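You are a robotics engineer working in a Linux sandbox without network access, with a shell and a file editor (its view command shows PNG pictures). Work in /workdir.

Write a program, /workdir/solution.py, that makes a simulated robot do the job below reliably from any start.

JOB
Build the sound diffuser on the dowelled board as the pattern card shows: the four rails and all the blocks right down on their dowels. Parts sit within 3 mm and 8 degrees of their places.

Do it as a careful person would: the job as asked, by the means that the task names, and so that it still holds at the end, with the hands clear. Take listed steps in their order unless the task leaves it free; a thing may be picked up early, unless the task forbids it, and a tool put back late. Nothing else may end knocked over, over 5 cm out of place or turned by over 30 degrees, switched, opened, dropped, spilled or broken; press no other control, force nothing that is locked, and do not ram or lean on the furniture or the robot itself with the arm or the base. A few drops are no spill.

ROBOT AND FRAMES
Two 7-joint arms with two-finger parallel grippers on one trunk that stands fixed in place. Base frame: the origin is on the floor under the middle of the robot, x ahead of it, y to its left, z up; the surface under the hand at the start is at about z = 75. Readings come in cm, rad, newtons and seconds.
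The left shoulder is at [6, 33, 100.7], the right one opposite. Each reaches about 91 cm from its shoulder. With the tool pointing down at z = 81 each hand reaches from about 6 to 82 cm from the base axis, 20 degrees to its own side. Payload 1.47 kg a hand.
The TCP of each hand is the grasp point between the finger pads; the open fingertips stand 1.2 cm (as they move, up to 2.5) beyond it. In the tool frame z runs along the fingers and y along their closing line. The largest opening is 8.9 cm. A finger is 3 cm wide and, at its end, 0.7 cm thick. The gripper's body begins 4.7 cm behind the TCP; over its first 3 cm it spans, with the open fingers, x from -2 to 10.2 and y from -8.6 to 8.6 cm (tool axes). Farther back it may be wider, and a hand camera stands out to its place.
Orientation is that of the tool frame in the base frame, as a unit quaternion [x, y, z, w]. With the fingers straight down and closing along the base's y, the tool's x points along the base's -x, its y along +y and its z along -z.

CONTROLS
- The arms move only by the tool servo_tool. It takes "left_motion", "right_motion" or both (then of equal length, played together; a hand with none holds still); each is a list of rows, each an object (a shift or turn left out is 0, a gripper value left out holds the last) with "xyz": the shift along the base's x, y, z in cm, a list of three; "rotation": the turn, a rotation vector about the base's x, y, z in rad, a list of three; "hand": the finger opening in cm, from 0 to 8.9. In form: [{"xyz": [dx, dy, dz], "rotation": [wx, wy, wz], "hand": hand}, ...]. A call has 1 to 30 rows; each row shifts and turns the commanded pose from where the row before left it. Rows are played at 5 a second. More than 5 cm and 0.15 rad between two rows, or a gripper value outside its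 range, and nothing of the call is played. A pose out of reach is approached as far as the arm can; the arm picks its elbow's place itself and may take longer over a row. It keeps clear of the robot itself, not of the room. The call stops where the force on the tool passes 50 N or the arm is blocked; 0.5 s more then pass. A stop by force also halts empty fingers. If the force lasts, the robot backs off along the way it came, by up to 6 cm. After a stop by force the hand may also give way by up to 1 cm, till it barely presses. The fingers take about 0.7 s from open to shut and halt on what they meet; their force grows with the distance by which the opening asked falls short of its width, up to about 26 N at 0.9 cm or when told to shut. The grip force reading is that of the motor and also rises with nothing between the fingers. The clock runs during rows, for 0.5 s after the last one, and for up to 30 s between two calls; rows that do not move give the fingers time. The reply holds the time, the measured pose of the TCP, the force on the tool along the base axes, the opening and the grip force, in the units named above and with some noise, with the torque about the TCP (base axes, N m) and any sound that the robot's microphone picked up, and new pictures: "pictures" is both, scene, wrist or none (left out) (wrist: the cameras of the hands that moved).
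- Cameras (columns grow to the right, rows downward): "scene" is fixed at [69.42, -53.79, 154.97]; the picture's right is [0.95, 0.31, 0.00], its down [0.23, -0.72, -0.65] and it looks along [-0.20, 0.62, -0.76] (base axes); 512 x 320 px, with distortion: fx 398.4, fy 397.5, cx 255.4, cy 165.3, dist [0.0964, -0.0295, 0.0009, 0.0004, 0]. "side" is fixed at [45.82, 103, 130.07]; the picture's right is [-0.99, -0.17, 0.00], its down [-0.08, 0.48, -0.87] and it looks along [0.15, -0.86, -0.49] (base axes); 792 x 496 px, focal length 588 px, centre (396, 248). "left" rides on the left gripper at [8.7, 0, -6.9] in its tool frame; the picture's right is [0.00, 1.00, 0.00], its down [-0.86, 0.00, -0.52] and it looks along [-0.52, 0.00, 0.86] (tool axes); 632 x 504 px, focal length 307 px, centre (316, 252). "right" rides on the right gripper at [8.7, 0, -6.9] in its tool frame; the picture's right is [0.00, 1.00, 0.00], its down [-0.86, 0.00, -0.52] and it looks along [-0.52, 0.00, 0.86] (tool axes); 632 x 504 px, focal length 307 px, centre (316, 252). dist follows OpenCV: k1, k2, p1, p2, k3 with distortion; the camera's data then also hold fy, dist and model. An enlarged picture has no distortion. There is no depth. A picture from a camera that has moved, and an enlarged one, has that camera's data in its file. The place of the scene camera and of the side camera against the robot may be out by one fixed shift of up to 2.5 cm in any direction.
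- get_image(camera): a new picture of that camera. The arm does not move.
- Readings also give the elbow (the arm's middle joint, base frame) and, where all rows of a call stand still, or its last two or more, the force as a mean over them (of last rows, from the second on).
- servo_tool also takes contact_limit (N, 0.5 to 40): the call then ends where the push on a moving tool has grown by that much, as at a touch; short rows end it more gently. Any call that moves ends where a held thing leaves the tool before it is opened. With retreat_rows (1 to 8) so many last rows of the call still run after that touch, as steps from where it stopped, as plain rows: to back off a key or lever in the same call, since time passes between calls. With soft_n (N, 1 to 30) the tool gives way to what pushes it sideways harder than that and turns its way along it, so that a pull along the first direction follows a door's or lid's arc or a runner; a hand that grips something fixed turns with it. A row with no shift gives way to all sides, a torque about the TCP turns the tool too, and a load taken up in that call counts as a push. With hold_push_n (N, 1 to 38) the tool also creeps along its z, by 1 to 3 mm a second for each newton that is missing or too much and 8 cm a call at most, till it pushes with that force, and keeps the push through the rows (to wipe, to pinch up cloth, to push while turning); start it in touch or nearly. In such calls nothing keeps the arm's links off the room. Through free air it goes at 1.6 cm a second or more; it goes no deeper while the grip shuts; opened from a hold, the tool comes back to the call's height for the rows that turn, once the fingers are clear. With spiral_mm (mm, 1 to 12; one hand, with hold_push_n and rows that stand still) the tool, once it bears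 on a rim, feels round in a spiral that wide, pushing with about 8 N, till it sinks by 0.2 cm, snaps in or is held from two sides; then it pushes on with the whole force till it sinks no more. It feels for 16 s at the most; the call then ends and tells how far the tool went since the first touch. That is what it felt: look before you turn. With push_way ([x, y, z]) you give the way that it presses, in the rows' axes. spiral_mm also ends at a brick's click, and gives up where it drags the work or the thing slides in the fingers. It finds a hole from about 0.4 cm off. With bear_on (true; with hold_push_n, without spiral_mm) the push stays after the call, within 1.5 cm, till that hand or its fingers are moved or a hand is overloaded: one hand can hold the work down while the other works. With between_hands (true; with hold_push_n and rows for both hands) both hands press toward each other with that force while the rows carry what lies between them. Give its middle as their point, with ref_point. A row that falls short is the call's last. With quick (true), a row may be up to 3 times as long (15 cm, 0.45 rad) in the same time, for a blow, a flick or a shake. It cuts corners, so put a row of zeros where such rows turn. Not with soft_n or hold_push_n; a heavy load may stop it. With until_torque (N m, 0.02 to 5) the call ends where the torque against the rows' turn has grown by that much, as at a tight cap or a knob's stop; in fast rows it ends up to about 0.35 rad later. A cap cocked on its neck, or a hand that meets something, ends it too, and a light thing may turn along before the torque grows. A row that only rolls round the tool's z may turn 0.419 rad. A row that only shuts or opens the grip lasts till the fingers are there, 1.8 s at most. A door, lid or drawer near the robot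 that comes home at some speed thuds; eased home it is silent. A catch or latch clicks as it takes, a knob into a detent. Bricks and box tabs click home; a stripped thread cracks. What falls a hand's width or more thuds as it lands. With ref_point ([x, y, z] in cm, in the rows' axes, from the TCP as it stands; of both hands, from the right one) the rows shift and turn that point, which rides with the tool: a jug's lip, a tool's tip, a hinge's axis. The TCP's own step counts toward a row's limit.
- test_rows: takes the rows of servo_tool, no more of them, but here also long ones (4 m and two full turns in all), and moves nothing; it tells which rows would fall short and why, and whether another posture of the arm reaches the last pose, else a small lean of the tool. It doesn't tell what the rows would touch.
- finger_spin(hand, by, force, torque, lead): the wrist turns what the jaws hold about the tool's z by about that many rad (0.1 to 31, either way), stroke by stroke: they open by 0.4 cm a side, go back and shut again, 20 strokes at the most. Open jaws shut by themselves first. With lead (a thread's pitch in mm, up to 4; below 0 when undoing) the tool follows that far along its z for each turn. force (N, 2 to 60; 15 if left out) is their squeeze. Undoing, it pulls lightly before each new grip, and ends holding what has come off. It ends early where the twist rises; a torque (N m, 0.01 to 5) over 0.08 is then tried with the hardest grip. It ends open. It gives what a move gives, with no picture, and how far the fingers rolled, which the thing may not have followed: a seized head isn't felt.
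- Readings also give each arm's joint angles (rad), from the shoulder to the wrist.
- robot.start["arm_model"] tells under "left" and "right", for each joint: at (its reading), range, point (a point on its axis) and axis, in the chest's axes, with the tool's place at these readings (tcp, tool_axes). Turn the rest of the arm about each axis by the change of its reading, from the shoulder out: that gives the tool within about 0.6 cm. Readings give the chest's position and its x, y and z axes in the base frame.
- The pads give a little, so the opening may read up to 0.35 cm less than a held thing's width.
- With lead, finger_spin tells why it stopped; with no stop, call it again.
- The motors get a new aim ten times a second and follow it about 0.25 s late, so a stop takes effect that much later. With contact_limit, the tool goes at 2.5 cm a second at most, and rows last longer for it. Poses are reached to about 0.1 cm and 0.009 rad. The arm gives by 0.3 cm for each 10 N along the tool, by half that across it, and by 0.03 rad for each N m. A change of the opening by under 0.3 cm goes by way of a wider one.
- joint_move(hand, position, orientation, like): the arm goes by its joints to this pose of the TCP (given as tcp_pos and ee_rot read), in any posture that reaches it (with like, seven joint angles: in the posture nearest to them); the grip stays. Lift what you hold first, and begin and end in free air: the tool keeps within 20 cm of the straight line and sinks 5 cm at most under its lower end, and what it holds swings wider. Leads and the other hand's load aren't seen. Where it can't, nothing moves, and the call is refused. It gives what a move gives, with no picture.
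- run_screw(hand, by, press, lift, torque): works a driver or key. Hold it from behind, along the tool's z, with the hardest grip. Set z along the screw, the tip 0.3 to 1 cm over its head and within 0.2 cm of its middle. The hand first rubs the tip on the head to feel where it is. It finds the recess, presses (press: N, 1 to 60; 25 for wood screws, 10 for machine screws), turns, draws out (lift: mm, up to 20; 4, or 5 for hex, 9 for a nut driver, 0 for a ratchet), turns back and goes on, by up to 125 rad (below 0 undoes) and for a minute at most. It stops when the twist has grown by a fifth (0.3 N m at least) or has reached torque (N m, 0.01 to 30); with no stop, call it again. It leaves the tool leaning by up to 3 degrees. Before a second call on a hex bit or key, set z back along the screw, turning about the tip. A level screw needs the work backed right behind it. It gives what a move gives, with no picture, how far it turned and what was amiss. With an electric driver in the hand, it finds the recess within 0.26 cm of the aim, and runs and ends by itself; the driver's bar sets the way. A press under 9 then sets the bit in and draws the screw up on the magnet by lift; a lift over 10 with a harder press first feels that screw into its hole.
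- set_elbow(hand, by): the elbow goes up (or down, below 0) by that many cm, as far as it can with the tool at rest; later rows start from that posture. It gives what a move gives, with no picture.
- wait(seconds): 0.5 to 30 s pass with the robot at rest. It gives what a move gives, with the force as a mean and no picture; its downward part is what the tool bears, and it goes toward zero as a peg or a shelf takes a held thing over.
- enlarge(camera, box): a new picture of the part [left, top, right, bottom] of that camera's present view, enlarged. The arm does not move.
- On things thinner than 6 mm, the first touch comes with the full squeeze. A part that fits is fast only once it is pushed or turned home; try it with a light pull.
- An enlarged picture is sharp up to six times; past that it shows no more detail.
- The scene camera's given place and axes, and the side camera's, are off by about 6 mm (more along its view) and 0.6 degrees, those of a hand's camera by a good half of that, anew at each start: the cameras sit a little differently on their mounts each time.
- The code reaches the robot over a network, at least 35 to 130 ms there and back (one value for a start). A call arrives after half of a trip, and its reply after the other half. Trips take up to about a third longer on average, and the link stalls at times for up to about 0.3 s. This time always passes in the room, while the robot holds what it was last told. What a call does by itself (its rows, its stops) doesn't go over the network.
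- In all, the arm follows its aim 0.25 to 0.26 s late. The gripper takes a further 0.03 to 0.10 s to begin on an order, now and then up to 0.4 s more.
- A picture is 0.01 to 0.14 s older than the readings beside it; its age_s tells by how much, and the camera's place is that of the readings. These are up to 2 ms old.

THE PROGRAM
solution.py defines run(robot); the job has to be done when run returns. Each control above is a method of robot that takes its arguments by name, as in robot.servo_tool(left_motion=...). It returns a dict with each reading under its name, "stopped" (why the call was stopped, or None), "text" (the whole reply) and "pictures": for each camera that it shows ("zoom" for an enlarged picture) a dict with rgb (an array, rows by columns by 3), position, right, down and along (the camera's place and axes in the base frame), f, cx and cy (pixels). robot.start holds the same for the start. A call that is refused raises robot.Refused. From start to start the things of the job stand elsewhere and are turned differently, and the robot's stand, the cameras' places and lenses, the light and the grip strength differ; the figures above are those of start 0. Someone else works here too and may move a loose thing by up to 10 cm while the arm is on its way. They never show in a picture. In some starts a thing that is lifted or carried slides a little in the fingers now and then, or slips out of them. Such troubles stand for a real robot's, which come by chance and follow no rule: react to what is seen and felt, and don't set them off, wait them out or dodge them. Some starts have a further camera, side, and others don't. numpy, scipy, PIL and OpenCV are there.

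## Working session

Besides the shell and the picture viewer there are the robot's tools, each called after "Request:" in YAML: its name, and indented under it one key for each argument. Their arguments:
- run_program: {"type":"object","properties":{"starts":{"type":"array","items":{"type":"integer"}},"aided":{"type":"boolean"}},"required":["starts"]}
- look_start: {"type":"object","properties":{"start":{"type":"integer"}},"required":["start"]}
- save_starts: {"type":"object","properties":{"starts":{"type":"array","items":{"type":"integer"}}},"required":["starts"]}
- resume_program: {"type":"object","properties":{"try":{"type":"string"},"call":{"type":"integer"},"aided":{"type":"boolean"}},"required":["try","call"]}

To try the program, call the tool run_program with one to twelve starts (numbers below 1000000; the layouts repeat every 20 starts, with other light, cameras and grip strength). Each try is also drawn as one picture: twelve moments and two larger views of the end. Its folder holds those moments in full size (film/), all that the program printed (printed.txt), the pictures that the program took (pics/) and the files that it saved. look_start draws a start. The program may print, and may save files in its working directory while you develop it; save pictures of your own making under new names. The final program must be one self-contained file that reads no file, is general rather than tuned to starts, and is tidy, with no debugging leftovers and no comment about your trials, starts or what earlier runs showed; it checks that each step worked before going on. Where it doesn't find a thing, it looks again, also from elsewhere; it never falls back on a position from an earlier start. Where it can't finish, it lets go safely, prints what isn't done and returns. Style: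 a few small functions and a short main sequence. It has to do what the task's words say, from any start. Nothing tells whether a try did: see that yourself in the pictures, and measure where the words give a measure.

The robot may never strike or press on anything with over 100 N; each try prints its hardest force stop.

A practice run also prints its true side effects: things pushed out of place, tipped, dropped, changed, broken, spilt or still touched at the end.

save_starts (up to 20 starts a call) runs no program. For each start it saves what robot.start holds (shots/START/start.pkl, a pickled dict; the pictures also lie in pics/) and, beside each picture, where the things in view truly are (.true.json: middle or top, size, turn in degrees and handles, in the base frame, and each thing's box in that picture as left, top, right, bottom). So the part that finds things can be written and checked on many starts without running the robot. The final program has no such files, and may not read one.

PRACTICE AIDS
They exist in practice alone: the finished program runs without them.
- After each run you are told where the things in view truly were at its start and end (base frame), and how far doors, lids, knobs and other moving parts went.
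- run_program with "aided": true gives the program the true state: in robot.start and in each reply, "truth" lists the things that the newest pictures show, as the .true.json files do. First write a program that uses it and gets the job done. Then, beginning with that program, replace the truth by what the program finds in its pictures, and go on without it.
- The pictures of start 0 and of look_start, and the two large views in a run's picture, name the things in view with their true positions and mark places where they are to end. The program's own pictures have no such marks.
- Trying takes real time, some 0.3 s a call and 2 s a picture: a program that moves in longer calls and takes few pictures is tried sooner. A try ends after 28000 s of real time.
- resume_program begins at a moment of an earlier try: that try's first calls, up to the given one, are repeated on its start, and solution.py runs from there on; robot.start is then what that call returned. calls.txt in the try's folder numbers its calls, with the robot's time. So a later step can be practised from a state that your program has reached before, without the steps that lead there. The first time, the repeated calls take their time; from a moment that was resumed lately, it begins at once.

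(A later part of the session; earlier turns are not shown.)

Request:
resume_program:
  try: "012_start0"
  call: 1

```text
start 0: the program ran to its end; ended at 19 s after 141 calls; force stops 0; side effects: none; picture: runs/015_start0/film.png
truly, at the start (base frame, cm): dowelled board middle [55.8, 18.0, 76.7], turned -96.0 degrees; edge rail middle [55.0, 36.6, 76.3], turned -3.0 degrees; edge rail middle [56.8, 32.8, 76.3], turned 0.0 degrees; edge rail middle [55.7, 4.0, 76.3], turned -1.0 degrees; edge rail middle [60.1, -2.0, 76.3], turned -7.0 degrees; short diffuser block middle [50.7, 56.8, 77.5], turned -81.0 degrees; short diffuser block middle [41.0, 41.9, 77.5], turned -90.0 degrees; short diffuser block middle [40.3, -0.3, 77.5], turned -112.0 degrees; short diffuser block middle [45.9, -17.2, 77.5], turned -83.0 degrees; middle diffuser block middle [58.9, 56.3, 78.8], turned -64.0 degrees; middle diffuser block middle [52.0, 44.2, 78.8], turned -93.0 degrees; middle diffuser block middle [49.8, -8.0, 78.8], turned -81.0 degrees; middle diffuser block middle [53.7, -19.8, 78.8], turned -124.0 degrees; long diffuser block middle [64.7, 42.2, 80.0], turned -85.0 degrees; long diffuser block middle [58.1, 44.5, 80.0], turned -81.0 degrees; long diffuser block middle [57.9, -9.1, 80.0], turned -89.0 degrees
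truly, at the end (base frame, cm): dowelled board middle [55.8, 18.0, 76.7], turned -96.0 degrees; edge rail middle [55.0, 36.6, 76.3], turned -3.0 degrees; edge rail middle [56.8, 32.8, 76.3], turned 0.0 degrees; edge rail middle [55.7, 4.0, 76.3], turned -1.0 degrees; edge rail middle [60.1, -2.0, 76.3], turned -7.0 degrees; short diffuser block middle [50.7, 56.8, 77.5], turned -81.0 degrees; short diffuser block middle [41.0, 41.9, 77.5], turned -90.0 degrees; short diffuser block middle [40.3, -0.3, 77.5], turned -112.0 degrees; short diffuser block middle [45.9, -17.2, 77.5], turned -83.0 degrees; middle diffuser block middle [58.9, 56.3, 78.8], turned -64.0 degrees; middle diffuser block middle [52.0, 44.2, 78.8], turned -93.0 degrees; middle diffuser block middle [49.8, -8.0, 78.8], turned -81.0 degrees; middle diffuser block middle [53.7, -19.8, 78.8], turned -124.0 degrees; long diffuser block middle [64.7, 42.2, 80.0], turned -85.0 degrees; long diffuser block middle [58.1, 44.5, 80.0], turned -81.0 degrees; long diffuser block middle [57.9, -9.1, 80.0], turned -89.0 degrees
{'stopped': None, 'text': 'every row is in reach', 'every row is in reach': '', 'pictures': {}}
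{'stopped': None, 'text': 'every row is in reach', 'every row is in reach': '', 'pictures': {}}
```

```bash
cd /workdir && cat build.py && cat src/a_model.py && cat dev/debug.py
```

```text
import glob,sys
s='\n'.join(open(f).read().rstrip('\n')+'\n' for f in sorted(glob.glob('/workdir/src/*.py')))
if 'final' not in sys.argv: s+=open('/workdir/dev/debug.py').read()
compile(s,'solution.py','exec')
open('/workdir/solution.py','w').write(s);print(s.count('\n'),'lines')
"""Builds the sound diffuser: four rails, then the blocks from the shortest to the tallest.

All parts are found and followed with the hand cameras, by fitting their edges. Lengths are in cm,
angles in degrees, and a pose is a 4 x 4 matrix in the base frame. A hand's pose has its z pointing
up along the fingers, its y along their closing line and its x away from its camera.
"""
import itertools

import cv2
import numpy as np
from scipy.optimize import linear_sum_assignment
from scipy.spatial import Delaunay
from scipy.spatial.transform import Rotation

TABLE = 75.0
BOARD_SIZE = (20.58, 20.58, 1.8)
DOWEL_HEIGHT = 1.7
PITCH = 4.31
RAIL_LINE, RAIL_SHIFT, RAIL_HOLE = 9.5, 0.8, 6.02
WIDTH = 4.12
SIZES = {"rail": (18.8, 1.6, 2.6), "cream": (WIDTH, WIDTH, 5.0), "orange": (WIDTH, WIDTH, 7.5),
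         "teal": (WIDTH, WIDTH, 10.0), "brown": (WIDTH, WIDTH, 12.5)}
COLOURS = ("cream", "orange", "teal", "brown")
SHADES = {"rail": (1.5, 0.19, 0.2), "cream": (1.57, 0.19, 0.33), "orange": (1.43, 0.55, 0.74),
          "teal": (1.41, -0.28, 0.14), "brown": (1.31, 0.4, 0.31)}
FINGER = ((3.3, 0.75, 0.0), (3.3, 1.25, 1.1), (4.0, 2.7, 4.2), (4.0, 3.9, 5.3), (4.0, 5.1, 6.5))


class Trouble(Exception):
    """A step did not work."""


# ---------------------------------------------------------------- shapes

def frame(position=(0, 0, 0), yaw=0.0, pitch=0.0):
    pose = np.eye(4)
    pose[:3, :3] = Rotation.from_euler("ZY", [yaw, pitch], degrees=True).as_matrix()
    pose[:3, 3] = position
    return pose


def twist(step):
    """The pose reached by a shift and a rotation vector (rad), given as six numbers."""
    pose = frame(step[:3])
    pose[:3, :3] = Rotation.from_rotvec(step[3:]).as_matrix()
    return pose


def raised(pose, by):
    return frame((0, 0, by)) @ pose


def inverse(pose):
    return np.linalg.inv(pose)


def apply(pose, points):
    return np.asarray(points) @ pose[:3, :3].T + pose[:3, 3]


def unit(vectors):
    return vectors / np.maximum(np.linalg.norm(vectors, axis=-1, keepdims=True), 1e-9)


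def heading(pose):
    return np.degrees(np.arctan2(pose[1, 0], pose[0, 0]))


def rotation_of(pose):
    return Rotation.from_matrix(pose[:3, :3])


def wrap(angle, period=360):
    return (angle + period / 2) % period - period / 2


def ring(centre, radius, angles):
    """Points and tangents of a level circle."""
    out = np.c_[np.cos(angles), np.sin(angles), 0 * angles]
    return centre + radius * out, np.cross([0, 0, 1], out)


class Box:
    """A box with slightly rounded edges; its pose is that of its middle."""

    def __init__(self, pose, size, rounding=0.0):
        self.pose, self.half, self.rounding = pose, np.array(size) / 2, rounding

    @property
    def centre(self):
        return self.pose[:3, 3]

    def boxes(self):
        return [self]

    def tops(self):
        return [(np.eye(4), self.half)]

    def distance(self, points):
        return np.linalg.norm(np.maximum(abs(apply(inverse(self.pose), points)) - self.half, 0), axis=-1)

    def corners(self):
        return apply(self.pose, self.half * list(itertools.product((-1, 1), repeat=3)))

    def underside(self):
        """Points that cover the bottom face."""
        xs, ys = (np.linspace(-half, half, int(half / 0.3) + 2) for half in self.half[:2])
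        return apply(self.pose, np.stack(np.meshgrid(xs, ys, [-self.half[2]]), -1).reshape(-1, 3))

    def hides(self, eye, points):
        local = inverse(self.pose)
        start = apply(local, eye)
        ray = apply(local, points) - start + 1e-9
        near, far = (-self.half - start) / ray, (self.half - start) / ray
        enter, leave = np.minimum(near, far).max(1), np.maximum(near, far).min(1)
        return (enter < leave) & (leave > 0) & (leave < 1)

    def contour(self, view):
        """Points and tangents along the edges that face the camera."""
        eye = apply(inverse(self.pose), view.eye)
        reach = np.linalg.norm(eye)
        points, tangents = [], []
        for a, sb, sc in itertools.product(range(3), (-1, 1), (-1, 1)):
            along, nb, nc = np.roll(np.eye(3), -a, 0) * [[1], [sb], [sc]]
            corner = (nb + nc) * self.half
            facing = np.array([(eye - corner) @ nb, (eye - corner) @ nc])
            widths = facing * 2 * abs(np.array([nc, nb]) @ self.half) * view.f / reach ** 2
            if facing.max() <= 0 or ((widths > 0) & (widths < 2.5)).any():
                continue
            out = unit(nb + nc) if facing.min() > 0 else unit(abs(facing[1]) * nb + abs(facing[0]) * nc)
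            count = int(np.clip(2 * self.half[a] * view.f / reach / 7, 3, 24))
            steps = np.linspace(-1, 1, count) * (self.half[a] - 0.35)
            points.append(corner + self.rounding * (out - nb - nc) + np.outer(steps, along))
            tangents.append(np.tile(along, (count, 1)))
        return self.in_base(points, tangents)

    def in_base(self, points, tangents):
        empty = [np.zeros((0, 3))]
        return apply(self.pose, np.vstack(empty + points)), np.vstack(empty + tangents) @ self.pose[:3, :3].T


class Part(Box):
    """A rail or a block; its z points away from the face that goes onto the board."""

    def __init__(self, kind, pose):
        super().__init__(pose, SIZES[kind], 0.06 if kind == "rail" else 0.1)
        self.kind = kind

    def contour(self, view):
        points, tangents = super().contour(view)
        if self.kind == "rail" and apply(inverse(self.pose), view.eye)[2] > self.half[2]:
            holes = [ring([x, 0, self.half[2]], 0.33, np.arange(8) * np.pi / 4) for x in (-RAIL_HOLE, RAIL_HOLE)]
            more = self.in_base(*map(list, zip(*holes)))
            points, tangents = np.vstack([points, more[0]]), np.vstack([tangents, more[1]])
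        return points, tangents


class Slot:
    """The place of one part, in the board's frame."""

    def __init__(self, kind, x, y, yaw=0):
        self.kind, self.filled = kind, False
        self.pose = frame((x, y, (BOARD_SIZE[2] + SIZES[kind][2]) / 2), yaw)

    def dowels(self):
        spots = ((-RAIL_HOLE, 0.3), (RAIL_HOLE, 0.3)) if self.kind == "rail" else ((0, 0.4),)
        return [(apply(self.pose, [x, 0, -SIZES[self.kind][2] / 2]), radius) for x, radius in spots]


class Board(Box):
    """The board with its dowels and with the parts that sit on it."""

    def __init__(self, pose):
        super().__init__(pose, BOARD_SIZE, 0.06)
        self.kind = "board"
        sides = [frame(yaw=yaw) @ frame((RAIL_LINE, RAIL_SHIFT, 0), 90) for yaw in (0, 90, 180, 270)]
        self.rails = [Slot("rail", *side[:2, 3], heading(side)) for side in sides]
        self.lay_out([["cream"] * 4] * 4)

    def lay_out(self, pattern):
        self.slots = self.rails + [Slot(pattern[i][j], (i - 1.5) * PITCH, (j - 1.5) * PITCH)
                                   for i in range(4) for j in range(4)]

    def part_in(self, slot):
        return Part(slot.kind, self.pose @ slot.pose)

    def boxes(self):
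        return [self] + [self.part_in(slot) for slot in self.slots if slot.filled]

    def tops(self):
        return super().tops() + [(slot.pose, np.array(SIZES[slot.kind]) / 2) for slot in self.slots if slot.filled]

    def contour(self, view):
        eye = apply(inverse(self.pose), view.eye)
        points, tangents = [], []
        for foot, radius in (dowel for slot in self.slots if not slot.filled for dowel in slot.dowels()):
            ray = eye - foot
            if np.hypot(*ray[:2]) > 0.25 * ray[2]:
                bearing = np.arctan2(ray[1], ray[0])
                arc, arc_tangents = ring(foot, radius, bearing + np.array([-0.7, 0, 0.7]))
                flanks = ring(foot, radius, bearing + np.array([-1, 1]) * np.pi / 2)[0]
                points += [arc, flanks + [0, 0, 0.4], flanks + [0, 0, 0.9]]
                tangents += [arc_tangents, np.tile([0, 0, 1.0], (4, 1))]
        pieces = [super().contour(view), self.in_base(points, tangents)]
        pieces += [part.contour(view) for part in self.boxes()[1:]]
        return np.vstack([piece[0] for piece in pieces]), np.vstack([piece[1] for piece in pieces])


def fingertip(opening):
    """How far the fingertips stand beyond the TCP."""
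    return np.sqrt(5.5 ** 2 - (opening / 2 - 0.9) ** 2) - 3.0


def gripper_boxes(pose, opening):
    """The gripper as boxes, last of all those of the camera and the wrist."""
    tip, side = fingertip(opening), opening / 2
    shapes = [((0, 0, 9.5), (4.6, 10.6, 9.8))]
    for sign, (width, thickness, start) in itertools.product((-1, 1), FINGER):
        shapes.append(((0, sign * (side + thickness / 2), start + 2 - tip), (width, thickness, 4.0)))
    shapes += [((-8.7, 0, 9.3), (3.2, 2.8, 6.0)), ((1.2, 0, 10.5), (10.0, 10.6, 6.0))]
    return [Box(pose @ frame(middle), size) for middle, size in shapes]


# ================================================================ development hooks
import pickle as _pk, time as _tm, traceback as _tb, functools as _ft
_LOG=open('log.txt','w'); _T0=_tm.time(); _S={'t':0,'n':0,'truth':None,'job':None}; _V=[]
np.set_printoptions(suppress=True,linewidth=250,precision=2)
def _log(*a): print(f"[{_S['n']} t={_S['t']:.0f} r={_tm.time()-_T0:.0f}]",*a,file=_LOG,flush=True)
def _p(M): return f"{M[:3,3].round(2)} {Rotation.from_matrix(M[:3,:3]).as_euler('ZYX',degrees=True).round(1)}"
def _d(a):
    if isinstance(a,Hand): return a.side
    if isinstance(a,Part): return f"{a.kind}@{_p(a.pose)}"
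    if isinstance(a,Slot): return f"slot {a.kind} {a.pose[:2,3].round(1)}"
    if isinstance(a,np.ndarray) and a.shape==(4,4): return _p(a)
    if isinstance(a,(list,tuple,set)): return '('+', '.join(map(_d,a))+')' if len(a)<5 else f'[{len(a)}]'
    if isinstance(a,np.ndarray) and a.ndim==2: return ''
    if isinstance(a,float): return f'{a:.2f}'
    if isinstance(a,(View,Job,Box)): return type(a).__name__
    return str(a)
def _trace(cls,name,after=None):
    f=getattr(cls,name)
    def g(self,*a,**k):
        _log('>',name,*map(_d,a),k or '')
        r=f(self,*a,**k)
        if after: _log('<',name,after(self,r,*a))
        return r
    setattr(cls,name,g)
class _Robot:
    def __init__(s,r): s.r=r; s.start=r.start; s.Refused=r.Refused
    def __getattr__(s,name):
        f=getattr(s.r,name)
        def g(**k):
            r=f(**k); _S['n']+=1; _S['t']=r.get('time',_S['t'])
            if r.get('truth'): _S['truth']=r['truth']
            if r.get('stopped'): _log('   STOP',r['stopped'].replace('the force on the tool changed by as much as was asked; the commanded pose now lies on the row\'s line, as far along as the tool got','touch'))
            for key in r:
                if 'sound' in key or 'reach' in key: _log('   NOTE',key,r[key])
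            return r
        return g
_move=Hand.move
def _mv(self,target,*a,**k):
    try: return _move(self,target,*a,**k)
    finally:
        e=self.pose@inverse(target)
        _log('  move',self.side[0],_p(target),'err',(self.pose[:3,3]-target[:3,3]).round(2),np.degrees(rotation_of(e).as_rotvec()).round(2),'F',self.force,self.torque,'o',self.opening,'q7',round(self.wrist),round(self.wrist_for(target)),'st',round(self.stretch(target)),k.get('contact_limit',''))
Hand.move=_mv
_look=Hand.look
def _lk(self):
    v=_look(self); j=_S['job']; v.n=_S['n']
    _V.append(dict(n=v.n,side=self.side,pose=self.pose,opening=self.opening,mount=self.mount,given=v.given,truth=_S['truth'],
        board=j.board and (j.board.pose,[(s.kind,s.filled) for s in j.board.slots]),card=j.card and j.card.pose,loose=[(p.kind,p.pose) for p in j.loose],load=self.load and (self.load.kind,self.grip)))
    _log('  look',self.side); return v
Hand.look=_lk
_fit=fit
def fit(body,views,*a,**k):
    p=body.pose; q=_fit(body,views,*a,**k)
    if len(views)==1 and (isinstance(body,Board) or q<.5 or 'spans' in k): _log('   fit',body.kind,f'{q:.2f}',_p(body.pose),'moved',_p(inverse(p)@body.pose))
    return q
_sl=Job.see_load
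def _see(self,hand,view):
    g=hand.grip; q=_sl(self,hand,view)
    _log('   load',f'{q:.2f}','in hand',_p(inverse(hand.grip)),'was',_p(inverse(g))); return q
Job.see_load=_see
_trace(Job,'lower',lambda s,r,pose,e,a:f'{r} high {s.builder.pose[2,3]-pose[2,3]:.2f} entry {e} off {(s.builder.pose@inverse(s.builder.grip)@[0,0,-s.builder.load.half[2],1]-pose@inverse(s.builder.grip)@[0,0,-s.builder.load.half[2],1])[:2]} turn {np.degrees(rotation_of(s.builder.pose@inverse(pose)).as_rotvec()).round(1)} aside {a[:2]}')
for _n in 'pick set_down move_aside seat recover look_around release'.split(): _trace(Job,_n)
_trace(Job,'calibrate',lambda s,r,h,*a:_p(h.mount)+' board '+_p(s.board.pose))
_trace(Job,'take_stock',lambda s,r,*a:' '.join(f'{p.kind}{p.centre[:2].round(1)}' for p in s.loose)+str([s.missing(k) for k in SIZES]))
_trace(Job,'find_pattern',lambda s,r:''.join(x.kind[0] for x in s.board.slots))
_init=Job.__init__
def _in(self,robot): _S['job']=self; _init(self,robot)
Job.__init__=_in
_ti=Trouble.__init__
def _tr(self,*a): _log('!!! TROUBLE',*a); Exception.__init__(self,*a)
Trouble.__init__=_tr
_run=run
def run(robot):
    try: _run(_Robot(robot))
    except Exception: _log(_tb.format_exc()); print(_tb.format_exc()[-600:])
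    finally:
        _log('end'); _pk.dump(_V,open('views.pkl','wb')); _LOG.close()
```

```bash
cd /workdir && cat src/b_vision.py
```

```text
# ---------------------------------------------------------------- seeing

ON_TABLE = np.eye(6)[[0, 1, 5]]
CELL = 0.2


class View:
    """A hand camera's picture. `camera.mount` is the measured error of that camera's given pose."""

    def __init__(self, picture, camera, hand_pose, opening):
        self.camera, self.gripper = camera, gripper_boxes(hand_pose, opening)[:-2]
        self.given = frame(picture["position"])
        axes = np.array([picture["right"], picture["down"], picture["along"]]).T
        self.given[:3, :3] = Rotation.from_matrix(axes).as_matrix()
        self.f, self.middle = picture["f"], np.array([picture["cx"], picture["cy"]]) - 0.5
        self.image = cv2.GaussianBlur(np.asarray(picture["rgb"], np.float32), (0, 0), 0.7)

    @property
    def pose(self):
        return self.given @ self.camera.mount

    @property
    def eye(self):
        return self.pose[:3, 3]

    def project(self, points):
        local = apply(inverse(self.pose), points)
        return self.f * local[..., :2] / np.maximum(local[..., 2:], 1e-3) + self.middle

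    def sees(self, points, others=()):
        seen = (abs(self.project(points) - self.middle) < self.middle - 4).all(1)
        eye = self.eye
        for box in [*self.gripper, *others]:
            seen[seen] = ~box.hides(eye, points[seen])
        return seen

    def sample(self, pixels):
        pixels = np.asarray(pixels, np.float32)
        return cv2.remap(self.image, pixels[..., 0], pixels[..., 1], cv2.INTER_LINEAR,
                         borderMode=cv2.BORDER_REPLICATE)


class Edges:
    """The picture's contrast across the visible edges of a body, up to `reach` pixels to each side."""

    def __init__(self, view, body, others, reach):
        points, tangents = body.contour(view)
        seen = view.sees(points, [box for other in {body, *others} for box in other.boxes()])
        points, tangents = points[seen], tangents[seen]
        self.count, self.offsets = len(points), np.arange(-reach, reach + 0.25, 0.5)
        if not self.count:
            return
        pixels = view.project(points)
        along = unit(view.project(points + 0.01 * tangents) - pixels)
        across = along @ [[0, 1], [-1, 0]]
        line = pixels[:, None] + np.arange(-reach - 1, reach + 1.25, 0.5)[:, None] * across[:, None]
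        colours = sum(view.sample(line + k * along[:, None]) for k in (-1.5, 0, 1.5)) / 3
        self.slope = np.linalg.norm(colours[:, 4:] - colours[:, :-4], axis=2)
        self.contrast = self.slope / (np.linalg.norm(colours[:, 2:-2], axis=2) + 35)
        local = apply(inverse(view.pose), points)
        gradient = np.c_[across, -(across * local[:, :2]).sum(1) / local[:, 2]] * view.f / local[:, 2:]
        self.by_mount = -np.c_[gradient, np.cross(local, gradient)]
        local, gradient = apply(inverse(body.pose), points), gradient @ view.pose[:3, :3].T @ body.pose[:3, :3]
        self.by_body = np.c_[gradient, np.cross(local, gradient)]

    def peaks(self):
        """Per point: the offset of the clearest edge near by, and how clear it is (0 to 1)."""
        left, middle, right = self.slope[:, :-2], self.slope[:, 1:-1], self.slope[:, 2:]
        offsets = self.offsets[1:-1] + 0.25 * (left - right) / np.minimum(left - 2 * middle + right, -1e-6)
        contrast = self.contrast[:, 1:-1] * ((middle >= left) & (middle >= right))
        best = (contrast / (1 + (self.offsets[1:-1] / self.offsets[-1] * 2) ** 2)).argmax(1)
        rows = np.arange(self.count)
        clear = np.clip((contrast[rows, best] - 0.025) / 0.1, 0, 1)
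        return np.where(clear > 0, offsets[rows, best], 0), clear


def edges_in(views, body, others, reach):
    return [edges for edges in (Edges(view, body, others, reach) for view in views) if edges.count]


def sweep(body, views, others, moves, spans):
    """Moves the body to where its edges match best, by up to `spans` along each of its `moves`."""
    found = edges_in(views, body, others, 40)
    if not found:
        return
    rates = np.vstack([edges.by_body for edges in found]) @ moves.T
    contrast = np.vstack([edges.contrast for edges in found])
    contrast = np.sqrt(np.minimum(contrast, 0.4))
    contrast = cv2.GaussianBlur(contrast, (9, 1), 1.5) - cv2.GaussianBlur(contrast, (41, 1), 8)
    counts = np.clip(np.percentile(abs(rates), 85, axis=0) * spans / 1.5, 1, 12).astype(int)
    grid = np.array(list(itertools.product(*(np.linspace(-s, s, 2 * n + 1) for s, n in zip(spans, counts)))))
    keep = np.arange(0, len(rates), len(rates) // 400 + 1)
    columns = np.clip(np.rint(rates[keep] @ grid.T * 2 + 80), 0, 160).astype(int)
    score = contrast[keep[:, None], columns].mean(0) - 0.01 * np.linalg.norm(grid / spans, axis=1)
    body.pose = body.pose @ twist(grid[score.argmax()] @ moves)


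def solve(rates, offsets, clear, stiffness):
    """A robust least-squares step."""
    step = np.zeros(rates.shape[1])
    for tolerance in (3, 1.5, 0.8, 0.5, 0.5):
        weights = clear / (1 + ((offsets - rates @ step) / tolerance) ** 2)
        step = np.linalg.solve(rates.T * weights @ rates + np.diag(stiffness), rates.T @ (weights * offsets))
    return step


def match(body, views, others):
    """How much of the body's outline the pictures show (0 to 1), and at how many points they could."""
    peaks = [edges.peaks() for edges in edges_in(views, body, others, 3)]
    if not peaks:
        return 0.0, 0
    offsets, clear = np.hstack(peaks)
    return float(np.mean(clear * (abs(offsets) < 1.3))), len(clear)


def refine(body, views, others, moves, spans):
    """Draws the body's edges onto the nearest ones in the pictures and tells how well it then matches."""
    for reach in (4, 3, 2):
        found = edges_in(views, body, others, reach)
        if found:
            rates = np.vstack([edges.by_body for edges in found]) @ moves.T
            offsets, clear = np.hstack([edges.peaks() for edges in found])
            body.pose = body.pose @ twist(solve(rates, offsets, clear, 1 / np.square(spans)) @ moves)
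    return match(body, views, others)[0]


def fit(body, views, others=(), moves=ON_TABLE, spans=(0.6, 0.6, 0.1)):
    """Fits the body's pose to the pictures and tells how well it then matches."""
    sweep(body, views, others, moves, np.array(spans))
    return refine(body, views, others, moves, spans)


def fit_mount(camera, board, views, others, moves):
    """Fits the camera's mount, and the board along its `moves`, to pictures of the board."""
    for reach in (9, 7, 5, 4, 3, 2, 2):
        found = edges_in(views, board, others, reach)
        if found:
            rates = np.vstack([np.c_[edges.by_mount, edges.by_body @ moves.T] for edges in found])
            offsets, clear = np.hstack([edges.peaks() for edges in found])
            step = solve(rates, offsets, clear, np.r_[[10] * 3, [1e4] * 3, [10] * len(moves)])
            camera.mount = camera.mount @ twist(step[:6])
            board.pose = board.pose @ twist(step[6:] @ moves)
    return match(board, views, others)[0]


def edge_field(views, xs, ys, z):
    """The edges that the pictures agree on in the level plane z, as complex numbers of twice their direction."""
    grid = np.stack([*np.meshgrid(xs, ys, indexing="ij"), np.full((len(xs), len(ys)), z)], -1)
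    total, cover = np.zeros(grid.shape[:2], np.complex64), np.zeros(grid.shape[:2], np.float32)
    for view in views:
        coarse = grid[2::4, 2::4]
        steep = np.clip((unit(view.eye - coarse)[..., 2] - 0.45) / 0.35, 0, 1)
        weight = steep * view.sees(coarse.reshape(-1, 3)).reshape(steep.shape)
        if not weight.any():
            continue
        weight = cv2.resize(cv2.erode(weight.astype(np.float32), None), grid.shape[1::-1])
        plane = view.sample(view.project(grid))
        slope = cv2.Sobel(plane, -1, 0, 1, scale=0.25) + 1j * cv2.Sobel(plane, -1, 1, 0, scale=0.25)
        field = (slope ** 2).sum(2) / (np.linalg.norm(plane, axis=2) + 35) ** 2
        total += weight * field / (abs(field) + 0.03)
        cover += weight
    field = total / (cover + 0.3)
    return cv2.GaussianBlur(field.real, (0, 0), 1) + 1j * cv2.GaussianBlur(field.imag, (0, 0), 1)


def top_sides(body, yaw):
    """The sides of the body's top faces at that yaw: height, direction of the normal, and points."""
    for (pose, half), (axis, sign) in itertools.product(body.tops(), itertools.product((0, 1), (-1, 1))):
        pose = frame(yaw=yaw) @ pose
        points = np.zeros((int(3 + 1.2 * half[1 - axis]), 3))
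        points[:, axis], points[:, 2] = sign * half[axis], half[2]
        points[:, 1 - axis] = np.linspace(-1, 1, len(points)) * (half[1 - axis] - 0.4)
        points = apply(pose, points)
        yield round(body.centre[2] + points[0, 2], 1), np.radians(heading(pose) + 90 * axis), points[:, :2]


def search(body, views, area, yaws, count):
    """The likeliest poses of a level body in the area (x from, x to, y from, y to), with their scores."""
    pad = int(np.hypot(*body.half[:2]) / CELL) + 2
    xs, ys = (np.arange(low - pad * CELL, high + pad * CELL, CELL) for low, high in (area[:2], area[2:]))
    rows, columns = len(xs) - 2 * pad, len(ys) - 2 * pad
    fields, best, best_yaw = {}, np.zeros((rows, columns), np.float32), np.zeros((rows, columns))
    for yaw in yaws:
        sides = []
        for z, normal, points in top_sides(body, yaw):
            if z not in fields:
                fields[z] = edge_field(views, xs, ys, z)
            line = sum(fields[z][i:i + rows, j:j + columns] for i, j in np.rint(points / CELL).astype(int) + pad)
            sides.append(np.sqrt(np.maximum((line * np.complex64(np.exp(-2j * normal))).real / len(points), 0)))
        score = np.mean(sides, 0) ** 2
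        best_yaw[score > best] = yaw
        best = np.maximum(best, score)
    peaks = np.argwhere((best == cv2.dilate(best, np.ones((9, 9)))) & (best > 0.03))
    peaks = sorted(map(tuple, peaks), key=lambda peak: -best[peak])[:count]
    return [(best[i, j], frame((xs[i + pad], ys[j + pad], body.centre[2]), best_yaw[i, j])) for i, j in peaks]



def shade(colours):
    """Brightness, red over green and green over blue, on a log scale."""
    return np.log(colours + 8.0) @ [[0.1, 1, 0], [0.1, -1, 1], [0.1, 0, -1]]


def has_its_colour(part, views, others):
    points = apply(part.pose, part.half * list(itertools.product((-0.5, 0, 0.5), (-0.5, 0, 0.5), [1])))
    boxes = [box for other in others if other is not part for box in other.boxes()]
    colours = np.vstack([view.sample(view.project(points[None]))[0, view.sees(points, boxes)] for view in views])
    return len(colours) > 0 and np.linalg.norm(shade(np.median(colours, 0)) - SHADES[part.kind]) < 0.33


def card_cells(view, board):
    """The shades and the pose of the 4 x 4 coloured cells that stand tilted behind the board."""
    plane, steps, pad = frame(board.centre + (21, 0, 5), pitch=-30), np.arange(-24, 24, CELL), 40
    grid = apply(plane, np.stack(np.meshgrid(steps, steps, [0], indexing="ij"), -1)[:, :, 0])
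    shades = shade(view.sample(view.project(grid)))
    shades[~view.sees(grid.reshape(-1, 3)).reshape(grid.shape[:2])] = 0
    beside_numbers = np.zeros((13, 11))
    beside_numbers[[0, 1, -2, -1]] = 1 / 44
    gaps = np.linalg.norm(shades[:, :, None] - [SHADES[colour] for colour in COLOURS], axis=-1)
    gaps, shades = (cv2.filter2D(image.astype(np.float32), -1, beside_numbers) for image in (gaps, shades))
    lattice = np.array(list(itertools.product(np.arange(4) - 1.5, np.arange(4) - 1.5, [0])))
    fits, span = [], len(steps) - 2 * pad
    for size, yaw in itertools.product(np.arange(3.0, 3.9, 0.2), range(-12, 13, 4)):
        cells = np.rint(apply(frame(yaw=yaw), size * lattice)[:, :2] / CELL).astype(int) + pad
        cost = np.sort(np.stack([gaps[i:i + span:2, j:j + span:2] for i, j in cells], -1))[..., :4].mean((2, 3))
        shift = 2 * np.array(np.unravel_index(cost.argmin(), cost.shape))
        fits.append((cost.min(), shades[tuple((cells + shift).T)], plane @ frame((*steps[shift + pad], 0), yaw)))
    return min(fits, key=lambda one: one[0])[1:]


def read_card(view, board):
    """The card's pattern (rows away from the robot, columns to the left) and its stand; None where it is unclear."""
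    shades, pose = card_cells(view, board)
    colours = np.repeat(COLOURS, 4)
    gaps = shades[:, None] - shades.mean(0) - [SHADES[colour] for colour in colours]
    gaps = np.linalg.norm(gaps - gaps.mean((0, 1)), axis=-1)
    cells, chosen = linear_sum_assignment(gaps ** 2)
    if (gaps[cells, chosen] > np.minimum(gaps.min(1), 0.22)).any():
        return None
    return colours[chosen].reshape(4, 4).tolist(), Box(pose @ frame((1, 0, -4)), (21, 19, 9))
```

```bash
cd /workdir && cat src/c_hand.py
```

```text
# ---------------------------------------------------------------- moving

OPEN = 8.9
SHOULDER, ARM_LENGTH, HAND_LENGTH, WRIST_OFFSET = (6, 33, 100.7), 63.0, 24.7, 7.6


class Hand:
    """One arm with its gripper and camera. `load` is the part it holds and `grip` its own pose in that part."""

    def __init__(self, robot, side):
        self.robot, self.side, self.sign = robot, side, 1 if side == "left" else -1
        self.shoulder = np.array(SHOULDER) * (1, self.sign, 1)
        self.mount, self.load, self.grip, self.parked = np.eye(4), None, None, False
        self.read(robot.start)
        self.aim = self.pose

    def read(self, reply):
        self.pose = frame(reply[f"{self.side}_tcp_pos"])
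        self.pose[:3, :3] = Rotation.from_quat(reply[f"{self.side}_ee_rot"]).as_matrix() * (-1, 1, -1)
        self.opening = reply[f"{self.side}_opening"]
        self.force = np.array(reply[f"{self.side}_force"])
        self.torque = np.array(reply[f"{self.side}_wrist_torque"])
        self.wrist = np.degrees(reply[f"{self.side}_joint angles"][6])
        if self.load:
            self.load.pose = self.pose @ inverse(self.grip)

    def look(self):
        picture = self.robot.get_image(camera=self.side)["pictures"][self.side]
        return View(picture, self, self.pose, self.opening)

    def bearing(self, pose):
        x, y = pose[:2, 3] - self.shoulder[:2]
        return np.degrees(np.arctan2(y, x))

    def wrist_for(self, pose):
        """About where the last joint stands at that pose."""
        return wrap(self.sign * (heading(pose) - self.bearing(pose)) - 180)

    def stretch(self, pose):
        x, y, z = apply(inverse(pose), self.shoulder)
        return np.hypot(np.hypot(x, y) - WRIST_OFFSET, z - HAND_LENGTH)

    def reaches(self, pose):
        return self.stretch(pose) <= ARM_LENGTH and abs(self.wrist_for(pose)) < 152

    def play(self, rows, **options):
        """Plays the rows and tells whether they were cut short."""
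        for first in range(0, len(rows), 30):
            reply = self.robot.servo_tool(**{f"{self.side}_motion": rows[first:first + 30]}, **options)
            self.read(reply)
            if reply["stopped"]:
                return True
        return False

    def check_load(self):
        if self.load and self.opening < SIZES[self.load.kind][1] - 0.6:
            lost, self.load = self.load, None
            raise Trouble(f"a {lost.kind} part slipped out of the fingers", lost.centre)

    def move(self, target, turn=None, opening=None, step=4.0, **options):
        """Goes straight to the target and tells whether it touched something on the way."""
        start, shift = self.aim, target[:3, 3] - self.aim[:3, 3]
        turn = wrap(heading(target) - heading(start)) if turn is None else turn
        leans = [rotation_of(frame(yaw=-heading(pose)) @ pose).as_rotvec() for pose in (start, target)]
        angle = np.hypot(np.radians(turn), np.linalg.norm(leans[1] - leans[0]))
        count = int(max(np.linalg.norm(shift) / step, angle / 0.14)) + 1
        way = [rotation_of(frame(yaw=heading(start) + part * turn)) *
               Rotation.from_rotvec(leans[0] + part * (leans[1] - leans[0])) for part in np.linspace(0, 1, count + 1)]
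        rows = [{"xyz": (shift / count).tolist(), "rotation": (after * before.inv()).as_rotvec().tolist()}
                for before, after in zip(way, way[1:])]
        if opening is not None:
            rows[0]["hand"] = float(opening)
        stopped = self.play(rows + [{"xyz": [0, 0, 0]}], **options)
        self.aim = (self.pose if stopped and angle > 0.01 else target).copy()
        short = stopped or np.linalg.norm((self.pose - target)[:3, 3]) > 0.8
        self.aim[:3, 3] = self.pose[:3, 3] if short else (self.pose + target)[:3, 3] / 2
        self.check_load()
        return stopped

    def go(self, target, **options):
        """Goes to the target through free air."""
        if self.move(target, **options):
            raise Trouble("the hand met something on its way", self.pose[:3, 3])
        error = inverse(target) @ self.pose
        if np.linalg.norm(error[:3, 3]) > 0.8 or rotation_of(error).magnitude() > 0.05:
            raise Trouble("the arm did not get where it should", target[:3, 3])

    def swing(self, target, **options):
        """Goes to the target, turning the way round that the wrist allows."""
        rough = self.sign * (self.wrist_for(target) - self.wrist) + self.bearing(target) - self.bearing(self.aim)
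        self.go(target, turn=rough + wrap(heading(target) - heading(self.aim) - rough), **options)

    def press(self):
        """Pushes down lightly and gives way to the sides, so that a hole slides onto its dowel."""
        self.play([{"xyz": [0, 0, 0]}] * 16, hold_push_n=6, soft_n=1, push_way=[0, 0, -1])
        self.aim = self.pose.copy()
        self.check_load()

    def set_fingers(self, opening):
        self.play([{"hand": float(opening)}, {"xyz": [0, 0, 0]}])
```

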